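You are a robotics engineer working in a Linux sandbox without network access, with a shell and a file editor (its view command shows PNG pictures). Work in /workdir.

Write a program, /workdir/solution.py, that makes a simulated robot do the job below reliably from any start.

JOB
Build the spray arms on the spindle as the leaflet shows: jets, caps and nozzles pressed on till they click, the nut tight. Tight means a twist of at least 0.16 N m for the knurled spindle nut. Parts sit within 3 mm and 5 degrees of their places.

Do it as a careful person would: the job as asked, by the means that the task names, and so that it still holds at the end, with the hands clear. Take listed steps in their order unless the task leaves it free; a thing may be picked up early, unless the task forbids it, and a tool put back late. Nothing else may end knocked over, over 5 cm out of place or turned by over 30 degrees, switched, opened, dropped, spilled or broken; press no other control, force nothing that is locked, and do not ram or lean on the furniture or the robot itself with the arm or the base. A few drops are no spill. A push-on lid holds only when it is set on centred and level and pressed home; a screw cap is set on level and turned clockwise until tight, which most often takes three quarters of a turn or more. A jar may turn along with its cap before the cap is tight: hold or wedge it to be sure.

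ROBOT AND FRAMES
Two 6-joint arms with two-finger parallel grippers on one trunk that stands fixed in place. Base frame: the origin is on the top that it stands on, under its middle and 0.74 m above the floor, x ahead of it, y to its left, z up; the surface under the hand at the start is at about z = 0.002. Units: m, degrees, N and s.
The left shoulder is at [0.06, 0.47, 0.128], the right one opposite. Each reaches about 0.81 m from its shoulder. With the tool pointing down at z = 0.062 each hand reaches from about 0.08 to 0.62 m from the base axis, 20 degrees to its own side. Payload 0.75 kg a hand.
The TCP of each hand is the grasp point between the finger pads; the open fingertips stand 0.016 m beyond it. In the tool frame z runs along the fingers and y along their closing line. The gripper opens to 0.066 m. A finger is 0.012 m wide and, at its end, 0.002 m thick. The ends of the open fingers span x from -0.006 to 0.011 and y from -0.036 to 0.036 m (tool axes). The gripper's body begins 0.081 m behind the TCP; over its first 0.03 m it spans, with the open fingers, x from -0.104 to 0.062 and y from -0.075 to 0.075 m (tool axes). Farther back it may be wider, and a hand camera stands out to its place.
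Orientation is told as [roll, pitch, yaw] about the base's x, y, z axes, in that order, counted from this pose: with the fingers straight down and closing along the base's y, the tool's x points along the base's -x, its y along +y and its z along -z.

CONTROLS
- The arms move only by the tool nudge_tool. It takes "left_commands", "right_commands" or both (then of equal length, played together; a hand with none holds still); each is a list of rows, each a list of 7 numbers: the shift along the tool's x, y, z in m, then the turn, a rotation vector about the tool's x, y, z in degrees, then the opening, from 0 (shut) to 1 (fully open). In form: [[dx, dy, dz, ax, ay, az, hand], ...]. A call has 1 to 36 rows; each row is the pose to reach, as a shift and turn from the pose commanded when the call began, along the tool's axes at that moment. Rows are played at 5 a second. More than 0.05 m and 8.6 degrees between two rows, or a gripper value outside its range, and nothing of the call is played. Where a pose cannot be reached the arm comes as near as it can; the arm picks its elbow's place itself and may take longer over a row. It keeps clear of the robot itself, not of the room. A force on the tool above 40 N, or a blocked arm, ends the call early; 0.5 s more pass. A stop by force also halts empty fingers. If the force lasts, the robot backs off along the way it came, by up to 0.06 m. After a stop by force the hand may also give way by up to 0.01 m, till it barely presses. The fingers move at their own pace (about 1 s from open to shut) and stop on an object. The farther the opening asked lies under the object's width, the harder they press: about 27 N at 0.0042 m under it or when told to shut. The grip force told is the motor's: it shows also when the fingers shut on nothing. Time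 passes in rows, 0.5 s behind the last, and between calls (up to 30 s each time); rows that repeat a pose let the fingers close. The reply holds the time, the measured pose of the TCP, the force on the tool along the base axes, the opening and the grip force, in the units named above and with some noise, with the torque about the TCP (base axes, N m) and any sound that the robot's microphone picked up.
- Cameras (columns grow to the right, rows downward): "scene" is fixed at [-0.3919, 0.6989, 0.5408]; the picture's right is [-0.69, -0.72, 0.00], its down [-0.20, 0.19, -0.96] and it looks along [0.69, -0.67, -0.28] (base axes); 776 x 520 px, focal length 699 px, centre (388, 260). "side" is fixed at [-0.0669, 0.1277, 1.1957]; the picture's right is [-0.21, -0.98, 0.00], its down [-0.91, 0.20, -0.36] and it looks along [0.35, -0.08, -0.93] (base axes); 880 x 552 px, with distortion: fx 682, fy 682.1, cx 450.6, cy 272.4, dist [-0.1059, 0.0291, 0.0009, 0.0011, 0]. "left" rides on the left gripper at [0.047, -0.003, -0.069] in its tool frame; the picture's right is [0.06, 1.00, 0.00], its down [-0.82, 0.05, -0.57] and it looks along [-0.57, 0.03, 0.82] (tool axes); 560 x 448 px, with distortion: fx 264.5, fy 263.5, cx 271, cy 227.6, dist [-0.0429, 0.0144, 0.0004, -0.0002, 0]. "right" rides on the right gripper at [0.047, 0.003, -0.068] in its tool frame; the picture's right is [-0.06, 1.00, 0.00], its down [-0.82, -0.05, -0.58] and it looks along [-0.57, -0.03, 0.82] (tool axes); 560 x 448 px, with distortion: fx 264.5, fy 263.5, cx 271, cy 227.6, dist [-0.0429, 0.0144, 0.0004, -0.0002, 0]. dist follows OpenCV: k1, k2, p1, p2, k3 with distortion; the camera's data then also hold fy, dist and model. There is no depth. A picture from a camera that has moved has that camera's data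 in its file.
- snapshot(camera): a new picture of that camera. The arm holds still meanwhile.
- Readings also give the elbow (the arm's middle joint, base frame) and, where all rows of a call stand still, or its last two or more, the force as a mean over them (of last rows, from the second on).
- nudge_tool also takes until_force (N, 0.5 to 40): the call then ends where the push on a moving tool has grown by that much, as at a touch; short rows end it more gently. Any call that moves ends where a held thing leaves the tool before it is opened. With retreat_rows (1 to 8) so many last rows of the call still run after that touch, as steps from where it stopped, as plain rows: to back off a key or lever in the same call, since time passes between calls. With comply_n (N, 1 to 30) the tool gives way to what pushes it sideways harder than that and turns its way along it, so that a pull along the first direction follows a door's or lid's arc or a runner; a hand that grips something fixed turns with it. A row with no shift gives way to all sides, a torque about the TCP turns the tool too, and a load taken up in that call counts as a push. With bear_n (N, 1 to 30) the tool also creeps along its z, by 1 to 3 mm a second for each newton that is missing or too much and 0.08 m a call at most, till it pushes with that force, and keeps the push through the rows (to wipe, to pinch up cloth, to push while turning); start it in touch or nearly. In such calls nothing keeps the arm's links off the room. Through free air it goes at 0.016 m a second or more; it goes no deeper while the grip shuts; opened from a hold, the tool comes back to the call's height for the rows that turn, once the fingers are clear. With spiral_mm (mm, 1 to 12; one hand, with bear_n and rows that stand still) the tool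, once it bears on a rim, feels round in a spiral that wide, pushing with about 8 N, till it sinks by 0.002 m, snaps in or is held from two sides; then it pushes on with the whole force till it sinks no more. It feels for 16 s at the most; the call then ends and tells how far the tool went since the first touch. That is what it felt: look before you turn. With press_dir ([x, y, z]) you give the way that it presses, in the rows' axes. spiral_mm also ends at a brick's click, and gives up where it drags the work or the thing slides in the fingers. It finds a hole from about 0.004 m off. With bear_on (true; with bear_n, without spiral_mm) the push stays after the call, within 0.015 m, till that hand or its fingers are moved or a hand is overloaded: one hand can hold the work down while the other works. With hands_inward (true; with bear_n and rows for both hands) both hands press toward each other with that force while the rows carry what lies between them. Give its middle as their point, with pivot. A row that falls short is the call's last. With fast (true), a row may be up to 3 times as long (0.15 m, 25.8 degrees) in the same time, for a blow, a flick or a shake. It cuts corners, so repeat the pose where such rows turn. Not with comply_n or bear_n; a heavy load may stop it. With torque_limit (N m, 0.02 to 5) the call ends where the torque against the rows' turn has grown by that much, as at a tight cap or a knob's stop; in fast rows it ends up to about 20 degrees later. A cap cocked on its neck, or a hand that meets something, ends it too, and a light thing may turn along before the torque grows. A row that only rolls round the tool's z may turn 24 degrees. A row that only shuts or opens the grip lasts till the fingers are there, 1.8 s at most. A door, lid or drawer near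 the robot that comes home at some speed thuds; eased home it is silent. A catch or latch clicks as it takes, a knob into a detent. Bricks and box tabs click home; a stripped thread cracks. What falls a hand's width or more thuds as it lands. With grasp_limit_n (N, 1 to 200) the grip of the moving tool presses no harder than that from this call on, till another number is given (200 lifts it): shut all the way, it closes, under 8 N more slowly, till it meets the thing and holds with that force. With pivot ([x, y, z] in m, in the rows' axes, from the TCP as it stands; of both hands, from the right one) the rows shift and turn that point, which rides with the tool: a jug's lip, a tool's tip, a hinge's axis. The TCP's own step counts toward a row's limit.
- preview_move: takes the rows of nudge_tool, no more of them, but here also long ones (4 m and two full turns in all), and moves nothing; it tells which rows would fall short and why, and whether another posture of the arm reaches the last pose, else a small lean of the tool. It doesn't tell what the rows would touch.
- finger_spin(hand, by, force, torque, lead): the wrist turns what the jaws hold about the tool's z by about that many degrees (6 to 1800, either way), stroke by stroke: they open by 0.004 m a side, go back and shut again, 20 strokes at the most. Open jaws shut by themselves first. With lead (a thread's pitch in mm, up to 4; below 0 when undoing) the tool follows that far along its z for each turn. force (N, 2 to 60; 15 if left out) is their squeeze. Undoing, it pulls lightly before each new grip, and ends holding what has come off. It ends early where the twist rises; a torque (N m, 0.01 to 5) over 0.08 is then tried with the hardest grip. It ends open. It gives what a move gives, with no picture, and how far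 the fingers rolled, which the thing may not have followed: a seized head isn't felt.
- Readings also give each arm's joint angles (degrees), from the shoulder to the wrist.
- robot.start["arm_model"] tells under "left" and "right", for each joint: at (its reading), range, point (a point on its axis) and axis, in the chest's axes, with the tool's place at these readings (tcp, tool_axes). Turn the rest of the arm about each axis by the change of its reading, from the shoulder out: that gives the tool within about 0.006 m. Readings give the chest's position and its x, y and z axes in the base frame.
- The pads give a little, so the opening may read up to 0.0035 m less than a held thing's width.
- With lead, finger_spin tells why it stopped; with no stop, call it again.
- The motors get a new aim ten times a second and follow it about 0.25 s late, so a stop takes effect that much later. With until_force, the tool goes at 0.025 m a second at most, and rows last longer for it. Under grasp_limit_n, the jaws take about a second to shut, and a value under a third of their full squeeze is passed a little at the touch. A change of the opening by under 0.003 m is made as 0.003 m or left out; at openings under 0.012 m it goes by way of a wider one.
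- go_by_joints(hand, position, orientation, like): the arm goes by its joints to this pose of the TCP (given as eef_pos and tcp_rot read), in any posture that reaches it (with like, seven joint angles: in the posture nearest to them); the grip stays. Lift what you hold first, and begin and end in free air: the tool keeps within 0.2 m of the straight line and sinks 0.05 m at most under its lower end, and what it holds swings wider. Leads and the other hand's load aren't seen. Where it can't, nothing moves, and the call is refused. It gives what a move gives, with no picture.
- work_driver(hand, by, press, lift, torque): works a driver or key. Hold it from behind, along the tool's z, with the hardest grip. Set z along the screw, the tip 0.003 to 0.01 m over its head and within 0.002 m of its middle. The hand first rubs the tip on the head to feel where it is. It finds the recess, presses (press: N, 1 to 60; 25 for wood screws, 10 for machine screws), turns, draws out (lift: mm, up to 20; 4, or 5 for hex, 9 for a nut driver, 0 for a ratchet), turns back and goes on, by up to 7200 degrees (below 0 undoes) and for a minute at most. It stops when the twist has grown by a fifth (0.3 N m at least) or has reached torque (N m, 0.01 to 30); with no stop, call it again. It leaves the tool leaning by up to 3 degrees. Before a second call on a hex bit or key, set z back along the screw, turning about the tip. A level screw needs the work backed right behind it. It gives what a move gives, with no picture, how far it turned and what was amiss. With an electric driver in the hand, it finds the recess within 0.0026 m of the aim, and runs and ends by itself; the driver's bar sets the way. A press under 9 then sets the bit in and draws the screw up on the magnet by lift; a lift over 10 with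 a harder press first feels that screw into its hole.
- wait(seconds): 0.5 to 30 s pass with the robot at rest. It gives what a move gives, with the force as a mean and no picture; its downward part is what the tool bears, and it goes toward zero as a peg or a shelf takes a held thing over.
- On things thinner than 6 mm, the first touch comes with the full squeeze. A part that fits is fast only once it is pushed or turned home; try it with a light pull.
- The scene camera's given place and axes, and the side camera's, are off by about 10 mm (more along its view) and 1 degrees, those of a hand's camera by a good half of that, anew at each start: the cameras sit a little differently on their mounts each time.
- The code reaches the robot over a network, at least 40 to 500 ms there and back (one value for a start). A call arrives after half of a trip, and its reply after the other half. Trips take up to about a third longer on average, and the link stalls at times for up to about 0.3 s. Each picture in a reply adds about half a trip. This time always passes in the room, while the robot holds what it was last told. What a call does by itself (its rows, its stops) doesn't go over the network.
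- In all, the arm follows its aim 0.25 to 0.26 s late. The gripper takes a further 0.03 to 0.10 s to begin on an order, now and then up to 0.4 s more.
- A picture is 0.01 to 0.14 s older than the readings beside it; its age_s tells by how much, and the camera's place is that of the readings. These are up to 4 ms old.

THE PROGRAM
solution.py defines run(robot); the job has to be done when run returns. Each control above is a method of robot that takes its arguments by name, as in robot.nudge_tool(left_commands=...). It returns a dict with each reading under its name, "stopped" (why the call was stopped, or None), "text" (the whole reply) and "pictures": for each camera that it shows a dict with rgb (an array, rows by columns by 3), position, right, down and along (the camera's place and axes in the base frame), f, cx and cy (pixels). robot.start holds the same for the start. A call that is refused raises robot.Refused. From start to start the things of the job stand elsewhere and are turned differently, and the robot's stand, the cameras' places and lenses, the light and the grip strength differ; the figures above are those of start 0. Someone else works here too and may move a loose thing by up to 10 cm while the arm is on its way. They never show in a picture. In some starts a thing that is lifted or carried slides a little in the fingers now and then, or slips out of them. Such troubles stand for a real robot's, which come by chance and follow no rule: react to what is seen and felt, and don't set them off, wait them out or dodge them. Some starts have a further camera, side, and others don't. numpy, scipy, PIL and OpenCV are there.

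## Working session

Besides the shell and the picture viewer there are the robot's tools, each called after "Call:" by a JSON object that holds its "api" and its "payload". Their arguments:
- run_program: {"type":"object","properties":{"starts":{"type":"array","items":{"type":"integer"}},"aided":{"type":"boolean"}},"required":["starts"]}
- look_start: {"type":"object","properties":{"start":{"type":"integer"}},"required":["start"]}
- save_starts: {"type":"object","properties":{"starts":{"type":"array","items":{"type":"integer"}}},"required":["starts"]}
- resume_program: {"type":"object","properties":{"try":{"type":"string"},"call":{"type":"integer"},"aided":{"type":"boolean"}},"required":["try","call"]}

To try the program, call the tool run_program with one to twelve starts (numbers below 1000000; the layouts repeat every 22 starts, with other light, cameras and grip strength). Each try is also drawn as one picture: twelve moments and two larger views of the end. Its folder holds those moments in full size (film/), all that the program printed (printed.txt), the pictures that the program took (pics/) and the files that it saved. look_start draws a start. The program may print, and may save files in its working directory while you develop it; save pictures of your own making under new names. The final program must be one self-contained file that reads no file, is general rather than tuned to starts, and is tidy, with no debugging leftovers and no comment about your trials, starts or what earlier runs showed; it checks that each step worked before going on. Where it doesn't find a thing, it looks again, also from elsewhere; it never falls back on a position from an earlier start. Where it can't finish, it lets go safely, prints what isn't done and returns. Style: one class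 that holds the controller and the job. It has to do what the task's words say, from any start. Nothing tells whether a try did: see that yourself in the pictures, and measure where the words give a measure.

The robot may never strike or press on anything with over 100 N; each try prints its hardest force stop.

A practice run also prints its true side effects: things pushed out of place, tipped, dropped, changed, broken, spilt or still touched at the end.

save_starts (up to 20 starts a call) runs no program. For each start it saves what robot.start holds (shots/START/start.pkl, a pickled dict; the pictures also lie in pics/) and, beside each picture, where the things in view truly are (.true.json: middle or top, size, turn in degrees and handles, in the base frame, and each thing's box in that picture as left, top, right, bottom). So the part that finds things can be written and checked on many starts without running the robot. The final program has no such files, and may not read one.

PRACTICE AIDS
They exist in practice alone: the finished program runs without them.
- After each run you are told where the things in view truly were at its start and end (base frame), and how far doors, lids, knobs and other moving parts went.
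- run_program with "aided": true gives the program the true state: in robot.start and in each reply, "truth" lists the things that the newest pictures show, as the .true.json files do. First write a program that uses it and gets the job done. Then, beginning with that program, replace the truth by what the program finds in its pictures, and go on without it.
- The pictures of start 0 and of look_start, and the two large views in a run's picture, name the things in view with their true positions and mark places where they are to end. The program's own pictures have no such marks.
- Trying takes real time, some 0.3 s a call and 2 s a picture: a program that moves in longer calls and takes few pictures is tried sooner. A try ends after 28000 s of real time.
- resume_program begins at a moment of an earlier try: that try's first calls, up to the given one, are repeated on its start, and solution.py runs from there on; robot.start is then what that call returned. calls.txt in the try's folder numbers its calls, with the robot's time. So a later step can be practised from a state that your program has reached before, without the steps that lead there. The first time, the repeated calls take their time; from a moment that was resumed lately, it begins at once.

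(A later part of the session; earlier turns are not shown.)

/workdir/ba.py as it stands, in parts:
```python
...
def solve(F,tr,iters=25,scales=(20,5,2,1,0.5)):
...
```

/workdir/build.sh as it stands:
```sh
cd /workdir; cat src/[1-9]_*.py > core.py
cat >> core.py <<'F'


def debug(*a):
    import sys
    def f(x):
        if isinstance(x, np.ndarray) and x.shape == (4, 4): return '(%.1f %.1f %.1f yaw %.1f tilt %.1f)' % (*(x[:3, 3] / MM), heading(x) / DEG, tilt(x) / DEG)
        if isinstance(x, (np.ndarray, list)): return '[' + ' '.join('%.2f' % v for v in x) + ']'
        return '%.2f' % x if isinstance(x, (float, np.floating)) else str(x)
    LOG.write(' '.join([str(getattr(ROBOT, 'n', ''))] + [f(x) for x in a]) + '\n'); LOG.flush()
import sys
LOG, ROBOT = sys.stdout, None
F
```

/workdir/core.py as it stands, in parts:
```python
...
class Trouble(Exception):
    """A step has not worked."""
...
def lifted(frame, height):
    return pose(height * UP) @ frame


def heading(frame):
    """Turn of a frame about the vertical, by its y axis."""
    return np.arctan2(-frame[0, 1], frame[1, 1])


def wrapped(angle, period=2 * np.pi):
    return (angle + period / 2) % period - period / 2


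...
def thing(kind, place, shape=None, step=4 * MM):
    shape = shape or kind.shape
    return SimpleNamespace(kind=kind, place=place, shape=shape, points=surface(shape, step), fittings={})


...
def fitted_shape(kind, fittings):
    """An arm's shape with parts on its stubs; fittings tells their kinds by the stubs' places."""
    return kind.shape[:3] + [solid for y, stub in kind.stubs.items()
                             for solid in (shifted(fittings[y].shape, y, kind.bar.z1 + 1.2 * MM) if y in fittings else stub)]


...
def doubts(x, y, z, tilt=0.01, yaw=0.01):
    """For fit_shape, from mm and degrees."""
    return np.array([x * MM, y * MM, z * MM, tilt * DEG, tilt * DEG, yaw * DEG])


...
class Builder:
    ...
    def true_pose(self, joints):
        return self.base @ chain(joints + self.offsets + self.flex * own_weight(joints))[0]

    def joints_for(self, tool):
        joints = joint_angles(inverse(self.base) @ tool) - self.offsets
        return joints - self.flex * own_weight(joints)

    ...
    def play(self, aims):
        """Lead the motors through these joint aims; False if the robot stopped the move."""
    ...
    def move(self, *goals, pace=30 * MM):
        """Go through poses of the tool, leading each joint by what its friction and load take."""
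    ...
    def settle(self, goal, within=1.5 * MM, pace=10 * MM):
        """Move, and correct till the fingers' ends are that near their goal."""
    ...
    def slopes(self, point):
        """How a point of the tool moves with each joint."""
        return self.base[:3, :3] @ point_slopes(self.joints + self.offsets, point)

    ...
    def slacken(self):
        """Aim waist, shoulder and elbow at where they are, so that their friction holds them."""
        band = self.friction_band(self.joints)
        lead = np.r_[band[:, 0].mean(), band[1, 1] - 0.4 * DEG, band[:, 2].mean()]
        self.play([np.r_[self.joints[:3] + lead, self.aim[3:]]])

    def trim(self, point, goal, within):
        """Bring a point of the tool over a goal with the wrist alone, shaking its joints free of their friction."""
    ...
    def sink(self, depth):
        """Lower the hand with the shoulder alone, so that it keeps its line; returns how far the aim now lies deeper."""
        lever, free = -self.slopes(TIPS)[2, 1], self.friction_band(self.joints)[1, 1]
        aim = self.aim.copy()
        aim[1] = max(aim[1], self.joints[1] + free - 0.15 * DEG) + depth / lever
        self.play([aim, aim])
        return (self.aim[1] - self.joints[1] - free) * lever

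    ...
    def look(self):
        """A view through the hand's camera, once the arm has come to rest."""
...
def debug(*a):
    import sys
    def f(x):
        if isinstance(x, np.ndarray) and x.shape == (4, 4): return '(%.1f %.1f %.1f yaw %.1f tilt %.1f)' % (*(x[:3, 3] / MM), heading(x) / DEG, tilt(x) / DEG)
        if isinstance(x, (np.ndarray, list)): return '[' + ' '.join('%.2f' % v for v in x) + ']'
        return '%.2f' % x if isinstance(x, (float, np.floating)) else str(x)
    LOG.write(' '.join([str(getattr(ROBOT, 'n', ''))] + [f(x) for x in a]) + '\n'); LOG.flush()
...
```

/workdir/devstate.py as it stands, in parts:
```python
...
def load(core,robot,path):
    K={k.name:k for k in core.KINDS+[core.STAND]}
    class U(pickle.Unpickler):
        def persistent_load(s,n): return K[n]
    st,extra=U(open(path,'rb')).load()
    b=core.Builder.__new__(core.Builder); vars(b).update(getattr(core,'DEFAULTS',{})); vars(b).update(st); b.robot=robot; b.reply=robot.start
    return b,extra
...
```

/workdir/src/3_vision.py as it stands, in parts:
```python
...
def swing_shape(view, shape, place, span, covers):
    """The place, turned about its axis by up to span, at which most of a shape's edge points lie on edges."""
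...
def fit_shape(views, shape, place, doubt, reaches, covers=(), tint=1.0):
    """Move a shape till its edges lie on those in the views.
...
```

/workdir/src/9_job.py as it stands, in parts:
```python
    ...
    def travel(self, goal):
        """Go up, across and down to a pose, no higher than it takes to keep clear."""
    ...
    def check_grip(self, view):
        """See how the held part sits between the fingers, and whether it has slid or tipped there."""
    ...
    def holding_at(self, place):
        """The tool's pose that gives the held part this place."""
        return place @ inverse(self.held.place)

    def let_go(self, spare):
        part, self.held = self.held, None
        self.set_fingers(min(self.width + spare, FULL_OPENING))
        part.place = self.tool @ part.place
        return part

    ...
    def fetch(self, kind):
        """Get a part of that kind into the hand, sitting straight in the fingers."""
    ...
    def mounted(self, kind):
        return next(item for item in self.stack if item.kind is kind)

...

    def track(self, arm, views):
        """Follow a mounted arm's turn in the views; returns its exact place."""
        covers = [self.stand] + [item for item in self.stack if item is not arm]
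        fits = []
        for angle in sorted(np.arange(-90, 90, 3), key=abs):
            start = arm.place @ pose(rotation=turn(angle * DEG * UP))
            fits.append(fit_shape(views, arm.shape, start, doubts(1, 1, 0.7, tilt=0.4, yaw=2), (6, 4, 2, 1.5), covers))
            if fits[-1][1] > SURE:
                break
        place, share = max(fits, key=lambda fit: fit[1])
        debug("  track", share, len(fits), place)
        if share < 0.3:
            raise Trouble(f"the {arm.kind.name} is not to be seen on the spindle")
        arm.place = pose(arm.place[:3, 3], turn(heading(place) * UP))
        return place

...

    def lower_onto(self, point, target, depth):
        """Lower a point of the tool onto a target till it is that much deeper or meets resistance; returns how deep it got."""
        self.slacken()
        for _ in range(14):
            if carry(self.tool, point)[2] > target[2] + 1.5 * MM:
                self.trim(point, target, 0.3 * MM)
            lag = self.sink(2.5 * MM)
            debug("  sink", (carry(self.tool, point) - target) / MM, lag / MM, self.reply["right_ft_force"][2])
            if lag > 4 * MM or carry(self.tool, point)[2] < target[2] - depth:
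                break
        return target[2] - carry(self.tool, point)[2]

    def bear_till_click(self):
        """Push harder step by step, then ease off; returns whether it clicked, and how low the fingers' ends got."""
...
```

```bash
cd /workdir
python - <<'E'
p='src/9_job.py'; s=open(p).read()
a=s.index("    def track(self"); b=s.index("    def lower_onto")
s=s[:a]+'''    def track(self, arm, view):
        """Follow a mounted arm's turn in a view; returns its exact place."""
        covers = [self.stand] + [item for item in self.stack if item is not arm]
        for span in (12 * DEG, 90 * DEG):
            start = swing_shape(view, arm.shape, arm.place, span, covers)
            place, share = fit_shape([view], arm.shape, start, doubts(0.6, 0.6, 0.4, tilt=0.3, yaw=1), (2.5, 2, 1.5), covers)
            debug("  track", share, place)
            if share > (0.55 if span < 45 * DEG else 0.35):
                arm.place = pose(arm.place[:3, 3], turn(heading(place) * UP))
                return place
        raise Trouble(f"the {arm.kind.name} is not to be seen on the spindle")

    def find_stub(self, arm, y, view):
        """The middle of a stub's top."""
        place, share = fit_shape([view], arm.kind.stubs[y], self.track(arm, view), doubts(0.4, 0.4, 0.05), (2, 1.5, 1.5))
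        debug("  stub", share, carry(place, [0, y, arm.kind.stub_top]) / MM)
        return carry(place, [0, y, arm.kind.stub_top])

'''+s[b:]
open(p,'w').write(s)
E
sh build.sh
cat > exp.py <<'E'
import numpy as np, devstate
def tr(c,b,kind):
    T=b.reply.get('truth',[]); out=[]
    for name in(kind.name,'rinse arm'):
        t=[t for t in T if t['name']==name]
        if t: t=min(t,key=lambda t:np.linalg.norm(np.array(t['centre'])-b.tips)); out.append('%s y%s t%s'%(t['centre'],t['yaw'],t['tilt']))
    return ' '.join(out)
def capture(c,b,arm_kind,y,yaw,offsets,press=False):
    MM,DEG,UP,carry,pose,turn=c.MM,c.DEG,c.UP,c.carry,c.pose,c.turn
    arm,kind=b.mounted(arm_kind),arm_kind.fittings[y]
    if not b.held: b.fetch(kind)
    stub=carry(arm.place,[0,y,arm_kind.stub_top]); R=turn((c.wrapped(c.heading(arm.place),np.pi/2)+yaw*DEG)*UP); z0=stub[2]
    X,Y=R@[-1,0,0],R@[0,1,0]
    b.travel(b.holding_at(pose(stub+25*MM*UP-12*MM*X,R)))
    for k,(dx,dy) in enumerate(offsets):
        b.move(b.holding_at(pose(stub+14*MM*UP-12*MM*X,R)),pace=10*MM)
        v=b.look(); b.check_grip(v); stub=b.find_stub(arm,y,v); zs=stub[2]-z0; stub[2]=z0; yaw0=c.heading(arm.place)
        t=stub+dx*MM*X+dy*MM*Y
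        q=b.joints_for(b.holding_at(pose(t,R))); q[1]+=11*MM/b.slopes(c.TIPS)[2,1]
        b.settle(b.true_pose(q),2*MM)
        p=b.held.place[:3,3]; b.slacken(); log=[]; z=1; wig=0; need=(1.3*MM+.037*abs(y))
        def rec(lag,tag=''):
            e=carry(b.tool,p)-stub
            if e[2]<2.5*MM: log.append(tag+'(%.1f %.1f %.1f|%.0f)'%(e@X/MM,e@Y/MM,e[2]/MM,lag/MM))
            return e
        for _ in range(20):
            h=carry(b.tool,p)[2]-t[2]
            if 2.2*MM<h<z-1*MM: b.trim(p,t,.25*MM+max(0,h-5*MM)*.15); z=h
            lag=b.sink(2*MM); e=rec(lag)
            if lag>3*MM and e[2]>-need and h<3*MM and not wig:
                wig=1; log.append('['+tr(c,b,kind)+']')
                a=b.aim.copy(); d=np.linalg.solve(b.slopes(p)[:2,3:5],arm.place[:2,1]); d/=np.abs(d).max()
                for amp in(.45,.6):
                    b.play([a+amp*DEG*s*np.r_[0,0,0,d,0] for s in(1,1,-1,-1,.7,-.7,0)]); e=rec(0,'W')
                    if e[2]<-need: break
            elif (lag>3*MM and h<3*MM) or e[2]<-8*MM: break
        v=b.look(); b.check_grip(v); pl=b.track(arm,v); e=carry(b.tool,b.held.place[:3,3])-carry(pl,[0,y,arm_kind.stub_top])
        c.debug('TRY',dx,dy,'zs',zs/MM,' '.join(log),'SEEN',[e@X/MM,e@Y/MM,e[2]/MM],'turn',(c.heading(pl)-yaw0)/DEG,tr(c,b,kind))
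        if press and k>=len(offsets)-3 and carry(b.tool,p)[2]-z0<-need:
            ck=b.bear_till_click(); c.debug('TRY pressed',ck[0],tr(c,b,kind))
            if ck[0]:
                b.let_go(7*MM); f={**arm.fittings,y:kind}
                vars(arm).update(vars(c.thing(arm_kind,arm.place,c.fitted_shape(arm_kind,f))),fittings=f)
                b.move(c.lifted(b.tool,25*MM),pace=12*MM); b.look(); return
        b.move(c.lifted(b.tool,18*MM),pace=6*MM)
def go(c,r):
    b,e=devstate.load(c,r,'/workdir/runs/025_start8/states/15_833.pkl')
    for y in(-100,100,-55,55):
        capture(c,b,c.RINSE_ARM,y*c.MM,0,([(0,0),(1,0),(-1,0),(1.7,0),(-1.7,0)] if y in(100,-55) else [(0,0)])+[(0,0)]*3,press=True)
E
```

```text
(no output)
```

Call:
{"api": "resume_program", "payload": {"try": "025_start8", "call": 833, "aided": true}}

```text
start 8: the program crashed; ended at 1654 s after 387 calls; force stops 2, the hardest at 53 N; side effects: spray nozzle2 is still touched; picture: runs/029_start8/film.png
truly, at the start (base frame, m): bearing ring middle [0.184, -0.074, 0.006], turned -79.0 degrees; wash arm middle [0.479, -0.079, 0.015], turned -91.0 degrees; spacer sleeve middle [0.233, -0.077, 0.013], turned -101.0 degrees; bearing ring middle [0.124, -0.34, 0.006], turned -125.0 degrees; rinse arm middle [0.489, -0.38, 0.017], turned -93.0 degrees; thrust washer middle [0.326, -0.448, 0.007], turned 112.0 degrees; drive jet middle [0.401, -0.349, 0.011], turned -126.0 degrees; wash jet middle [0.211, -0.139, 0.009], turned 153.0 degrees; wash jet middle [0.427, -0.244, 0.011], turned -58.0 degrees; wash jet middle [0.209, -0.315, 0.009], turned -53.0 degrees; wash jet middle [0.193, -0.22, 0.009], turned -168.0 degrees; drive jet middle [0.24, -0.19, 0.011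], turned 55.0 degrees; flushing cap middle [0.313, 0.069, 0.01], turned 88.0 degrees; flushing cap middle [0.109, -0.083, 0.008], turned 66.0 degrees; rinse nozzle middle [0.44, -0.438, 0.011], turned 81.0 degrees; rinse nozzle middle [0.252, -0.366, 0.011], turned -125.0 degrees
truly, at the end (base frame, m): bearing ring middle [0.342, -0.23, 0.048], turned -53.0 degrees; wash arm middle [0.342, -0.23, 0.067], turned -88.0 degrees; spacer sleeve middle [0.342, -0.23, 0.091], turned -109.0 degrees; bearing ring middle [0.342, -0.23, 0.108], turned -112.0 degrees; rinse arm middle [0.342, -0.23, 0.129], turned -155.0 degrees; thrust washer middle [0.326, -0.448, 0.007], turned 112.0 degrees; drive jet middle [0.338, -0.118, 0.081], turned 48.0 degrees; wash jet middle [0.345, -0.31, 0.081], turned 68.0 degrees; wash jet middle [0.344, -0.278, 0.081], turned 18.0 degrees; wash jet middle [0.339, -0.15, 0.081], turned -145.0 degrees; wash jet middle [0.34, -0.182, 0.081], turned 107.0 degrees; drive jet middle [0.346, -0.342, 0.081], turned 48.0 degrees; flushing cap middle [0.337, -0.084, 0.08], turned 78.0 degrees; flushing cap middle [0.347, -0.376, 0.08], turned 72.0 degrees; rinse nozzle middle [0.44, -0.438, 0.011], turned 81.0 degrees; rinse nozzle middle [0.252, -0.366, 0.011], turned -125.0 degrees
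Traceback (most recent call last):
  File "solution.py", line 8, in run
    import exp; importlib.reload(exp); return exp.go(core,r)
                                              ~~~~~~^^^^^^^^
  File "/workdir/exp.py", line 49, in go
    capture(c,b,c.RINSE_ARM,y*c.MM,0,([(0,0),(1,0),(-1,0),(1.7,0),(-1.7,0)] if y in(100,-55) else [(0,0)])+[(0,0)]*3,press=True)
    ~~~~~~~^^^^^^^^^^^^^^^^^^^^^^^^^^^^^^^^^^^^^^^^^^^^^^^^^^^^^^^^^^^^^^^^^^^^^^^^^^^^^^^^^^^^^^^^^^^^^^^^^^^^^^^^^^^^^^^^^^^^^
  File "/workdir/exp.py", line 37, in capture
    v=b.look(); b.check_grip(v); pl=b.track(arm,v); e=carry(b.tool,b.held.place[:3,3])-carry(pl,[0,y,arm_kind.stub_top])
                ~~~~~~~~~~~~^^^
  File "/workdir/core.py", line 1197, in check_grip
    raise Trouble(f"the {held.kind.name} does not sit right in the fingers")
core.Trouble: the rinse nozzle does not sit right in the fingers
```

```bash
cd /workdir; grep "TRY\|bear\|SHIFT\|STOP" $(ls -d runs/* | tail -1)/debug.txt | cut -c1-420
```

```text
39 TRY 0 0 zs 0.23 (0.1 0.6 -0.1|1) (0.3 -0.5 -3.6|-1) (0.3 -0.4 -3.8|1) (0.4 0.2 -4.4|2) (0.4 0.2 -4.6|4) [[0.44, -0.438, 0.011] y81.0 t0 [0.342, -0.23, 0.129] y180.0 t2] W(0.3 0.3 -5.0|0) W(0.1 1.0 -5.5|0) (0.1 1.1 -5.5|4) SEEN [0.35 -0.21 -5.26] turn 0.33 [0.44, -0.438, 0.011] y81.0 t0 [0.342, -0.23, 0.129] y-180.0 t2
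66 TRY 0 0 zs 0.20 (-0.1 -0.0 -1.0|-2) (-0.3 0.6 -1.8|-0) (0.2 0.7 -4.8|-1) (0.2 0.7 -5.0|1) (0.2 0.9 -5.0|3) (0.0 1.2 -5.3|3) SEEN [0.28 -0.17 -4.79] turn 0.38 [0.44, -0.438, 0.011] y81.0 t0 [0.342, -0.23, 0.129] y-180.0 t2
67   bear 6 [436.68 -217.61 134.28] 10.00 0
68   bear 10 [436.76 -217.61 132.70] 12.60 0
69   bear 14 [436.54 -217.77 128.75] 16.90 1
70 TRY pressed True [0.44, -0.438, 0.011] y81.0 t0 [0.342, -0.23, 0.129] y-179.0 t2
117 TRY 0 0 zs 0.89 (0.8 0.9 1.3|1) (1.0 0.7 -0.3|2) (0.7 0.8 -2.6|1) (0.8 1.0 -4.3|1) (0.5 1.4 -5.0|2) (0.6 2.0 -5.8|3) (0.7 2.1 -6.2|4) SEEN [0.21 0.05 -5.95] turn -0.84 [0.252, -0.366, 0.011] y-125.0 t0 [0.342, -0.23, 0.129] y180.0 t2
151 TRY 1 0 zs 0.28 (0.5 -0.2 0.9|-2) (0.5 -0.1 -0.3|-0) (0.4 0.0 -2.0|0) (0.6 0.4 -4.7|-1) (0.3 0.4 -5.6|1) (0.3 0.6 -7.9|0) (0.1 0.4 -10.9|-1) SEEN [4.09 24.50 -10.21] turn 13.95 [0.252, -0.366, 0.011] y-125.0 t0 [0.342, -0.23, 0.129] y-165.0 t0
181 TRY -1 0 zs 0.42 (-1.3 -0.6 2.0|1) (-1.6 -0.8 0.1|0) (-1.4 -0.4 -0.7|2) (-1.0 -0.0 -2.5|2) (-1.0 -0.2 -3.7|3) (-1.1 0.4 -4.5|3) [[0.252, -0.366, 0.011] y-125.0 t0 [0.342, -0.23, 0.129] y-165.0 t2] W(-0.9 0.7 -4.3|0) W(-0.8 1.4 -4.4|0) (-0.7 1.6 -4.5|4) SEEN [0.15 -0.55 -4.51] turn -0.77 [0.252, -0.366, 0.011] y-125.0 t0 [0.342, -0.23, 0.129] y-166.0 t2
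209 TRY 1.70 0 zs 0.47 (0.0 -1.1 0.6|1) (0.1 -0.9 -1.1|1) (1.0 -0.9 -2.5|2) (0.8 -0.5 -4.4|2) (0.7 -0.3 -7.0|1) (0.8 -0.5 -9.1|1) SEEN [7.28 14.91 -9.09] turn 9.88 [0.252, -0.366, 0.011] y-125.0 t0 [0.342, -0.23, 0.129] y-155.0 t0
241   SHIFT 0.96 [2.14 0.34 -0.02] [-16.44 0.25 -54.89]
241 TRY -1.70 0 zs 0.43 (-2.2 -0.9 2.4|1) (-1.6 0.4 0.2|0) (-1.0 0.4 -0.3|2) (-0.8 0.6 -2.2|2) (-0.5 0.4 -3.7|3) (-0.7 0.5 -4.5|4) [[0.252, -0.366, 0.011] y-125.0 t0 [0.342, -0.23, 0.129] y-155.0 t2] W(-1.7 0.3 -5.9|0) (-1.6 0.3 -5.9|3) SEEN [-0.91 -0.80 -5.70] turn -0.63 [0.252, -0.366, 0.011] y-125.0 t0 [0.342, -0.23, 0.129] y-155.0 t2
274 TRY 0 0 zs 0.17 (-0.4 0.3 1.5|1) (-0.6 0.2 -0.1|2) (-0.9 -0.3 -3.0|1) (-1.0 -0.3 -4.0|2) (-1.0 -0.3 -4.4|3) (-1.2 -0.2 -5.4|3) SEEN [-0.93 -1.06 -5.65] turn -0.47 [0.252, -0.366, 0.011] y-125.0 t0 [0.342, -0.23, 0.129] y-153.0 t2
275   bear 6 [249.40 -267.43 134.07] 7.40 0
276   bear 10 [249.40 -267.43 134.07] 8.80 0
277   bear 14 [248.91 -267.78 133.28] 9.10 0
278   bear 18 [247.54 -267.50 131.99] 15.40 0
279   bear 22 [246.11 -267.88 129.62] 17.90 0
280   bear 26 [244.78 -267.96 125.95] 22.00 0
281   bear 30 [244.80 -267.54 125.12] 36.90 0
282 TRY pressed False [0.252, -0.366, 0.011] y-125.0 t0 [0.342, -0.23, 0.129] y-154.0 t2
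285   SHIFT 0.54 [2.50 -0.40 2.10] [-45.65 0.25 -34.62]
317 TRY 0 0 zs 0.25 (0.0 -1.4 2.0|-1) (0.8 -1.3 -0.5|-1) (0.0 -1.3 -2.7|-1) (-0.1 -1.9 -4.8|0) (0.7 -1.9 -6.9|0) (0.2 -1.6 -8.7|-0) SEEN [2.92 -0.02 -9.86] turn 1.42 [0.252, -0.366, 0.011] y-125.0 t0 [0.342, -0.23, 0.129] y-154.0 t0
318   bear 6 [243.68 -269.64 130.37] 5.90 0
319   bear 10 [243.39 -269.05 130.07] 17.00 0
320   bear 14 [242.96 -268.73 130.05] 24.30 0
321   bear 18 [242.71 -268.28 129.84] 28.40 0
322   bear 22 [242.71 -267.45 129.50] 38.10 0
323 STOP stopped in row 3 (right hand): the force on the tool passed its limit at 53 N (the readings are from after the stop); the commanded pose is now the measured one [-1.50 -3.30 3.40]
324   bear 26 [242.67 -267.00 130.09] 2.70 0
325 TRY pressed False [0.252, -0.366, 0.011] y-125.0 t0 [0.342, -0.23, 0.129] y-154.0 t0
328   SHIFT 0.60 [0.71 0.83 -1.34] [-45.86 0.25 -34.35]
353   SHIFT 0.57 [1.50 0.12 -1.93] [-45.46 0.24 -34.87]
353 TRY 0 0 zs 0.40 (1.1 0.6 -1.1|-1) (2.1 0.6 -3.3|-1) (1.7 0.9 -6.3|-2) (2.1 1.1 -9.3|-1) SEEN [2.82 -1.99 -10.16] turn -2.41 [0.252, -0.366, 0.011] y-125.0 t0 [0.342, -0.23, 0.129] y-154.0 t2
354   bear 6 [245.29 -265.46 130.54] 7.40 0
355   bear 10 [244.78 -264.98 129.34] 14.40 0
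356   bear 14 [244.28 -263.88 128.72] 25.10 0
357   bear 18 [244.08 -263.30 128.23] 25.50 0
358   bear 22 [244.07 -262.91 127.42] 35.00 0
359 STOP stopped in row 3 (right hand): the force on the tool passed its limit at 47 N (the readings are from after the stop); the commanded pose is now the measured one [-1.20 -4.60 4.80]
360   bear 26 [244.29 -262.28 129.88] 1.80 0
361 TRY pressed False [0.252, -0.366, 0.011] y-125.0 t0 [0.342, -0.23, 0.129] y-156.0 t1
365   SHIFT 0.57 [1.02 -0.37 0.78] [-46.58 0.28 -33.36]
388   SHIFT 0.18 [0.29 0.40 9.15] [-47.37 0.29 -32.23]
```

```bash
cd /workdir; ls; wc -l src/*.py; cat build.sh
```

```text
__pycache__
ba.py
build.sh
cal0.py
core.py
dev.py
devlog.py
devsol.py
devstate.py
dimfit.py
ex.py
exp.py
fric.py
kin.py
lk.py
models.py
off.py
old
pics
plot_st.py
rp.py
runs
shots
solution.py
src
stair.py
start0
t1.py
t2.py
t3.py
t4.py
tmp
tools.py
   65 src/1_head.py
   59 src/2_arm.py
  245 src/3_vision.py
   51 src/4_calib.py
  207 src/5_find.py
   73 src/6_plan.py
   29 src/7_survey.py
  224 src/8_control.py
  624 src/9_job.py
 1577 total
cd /workdir; cat src/[1-9]_*.py > core.py
cat >> core.py <<'F'


def debug(*a):
    import sys
    def f(x):
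        if isinstance(x, np.ndarray) and x.shape == (4, 4): return '(%.1f %.1f %.1f yaw %.1f tilt %.1f)' % (*(x[:3, 3] / MM), heading(x) / DEG, tilt(x) / DEG)
        if isinstance(x, (np.ndarray, list)): return '[' + ' '.join('%.2f' % v for v in x) + ']'
        return '%.2f' % x if isinstance(x, (float, np.floating)) else str(x)
    LOG.write(' '.join([str(getattr(ROBOT, 'n', ''))] + [f(x) for x in a]) + '\n'); LOG.flush()
import sys
LOG, ROBOT = sys.stdout, None
F
```

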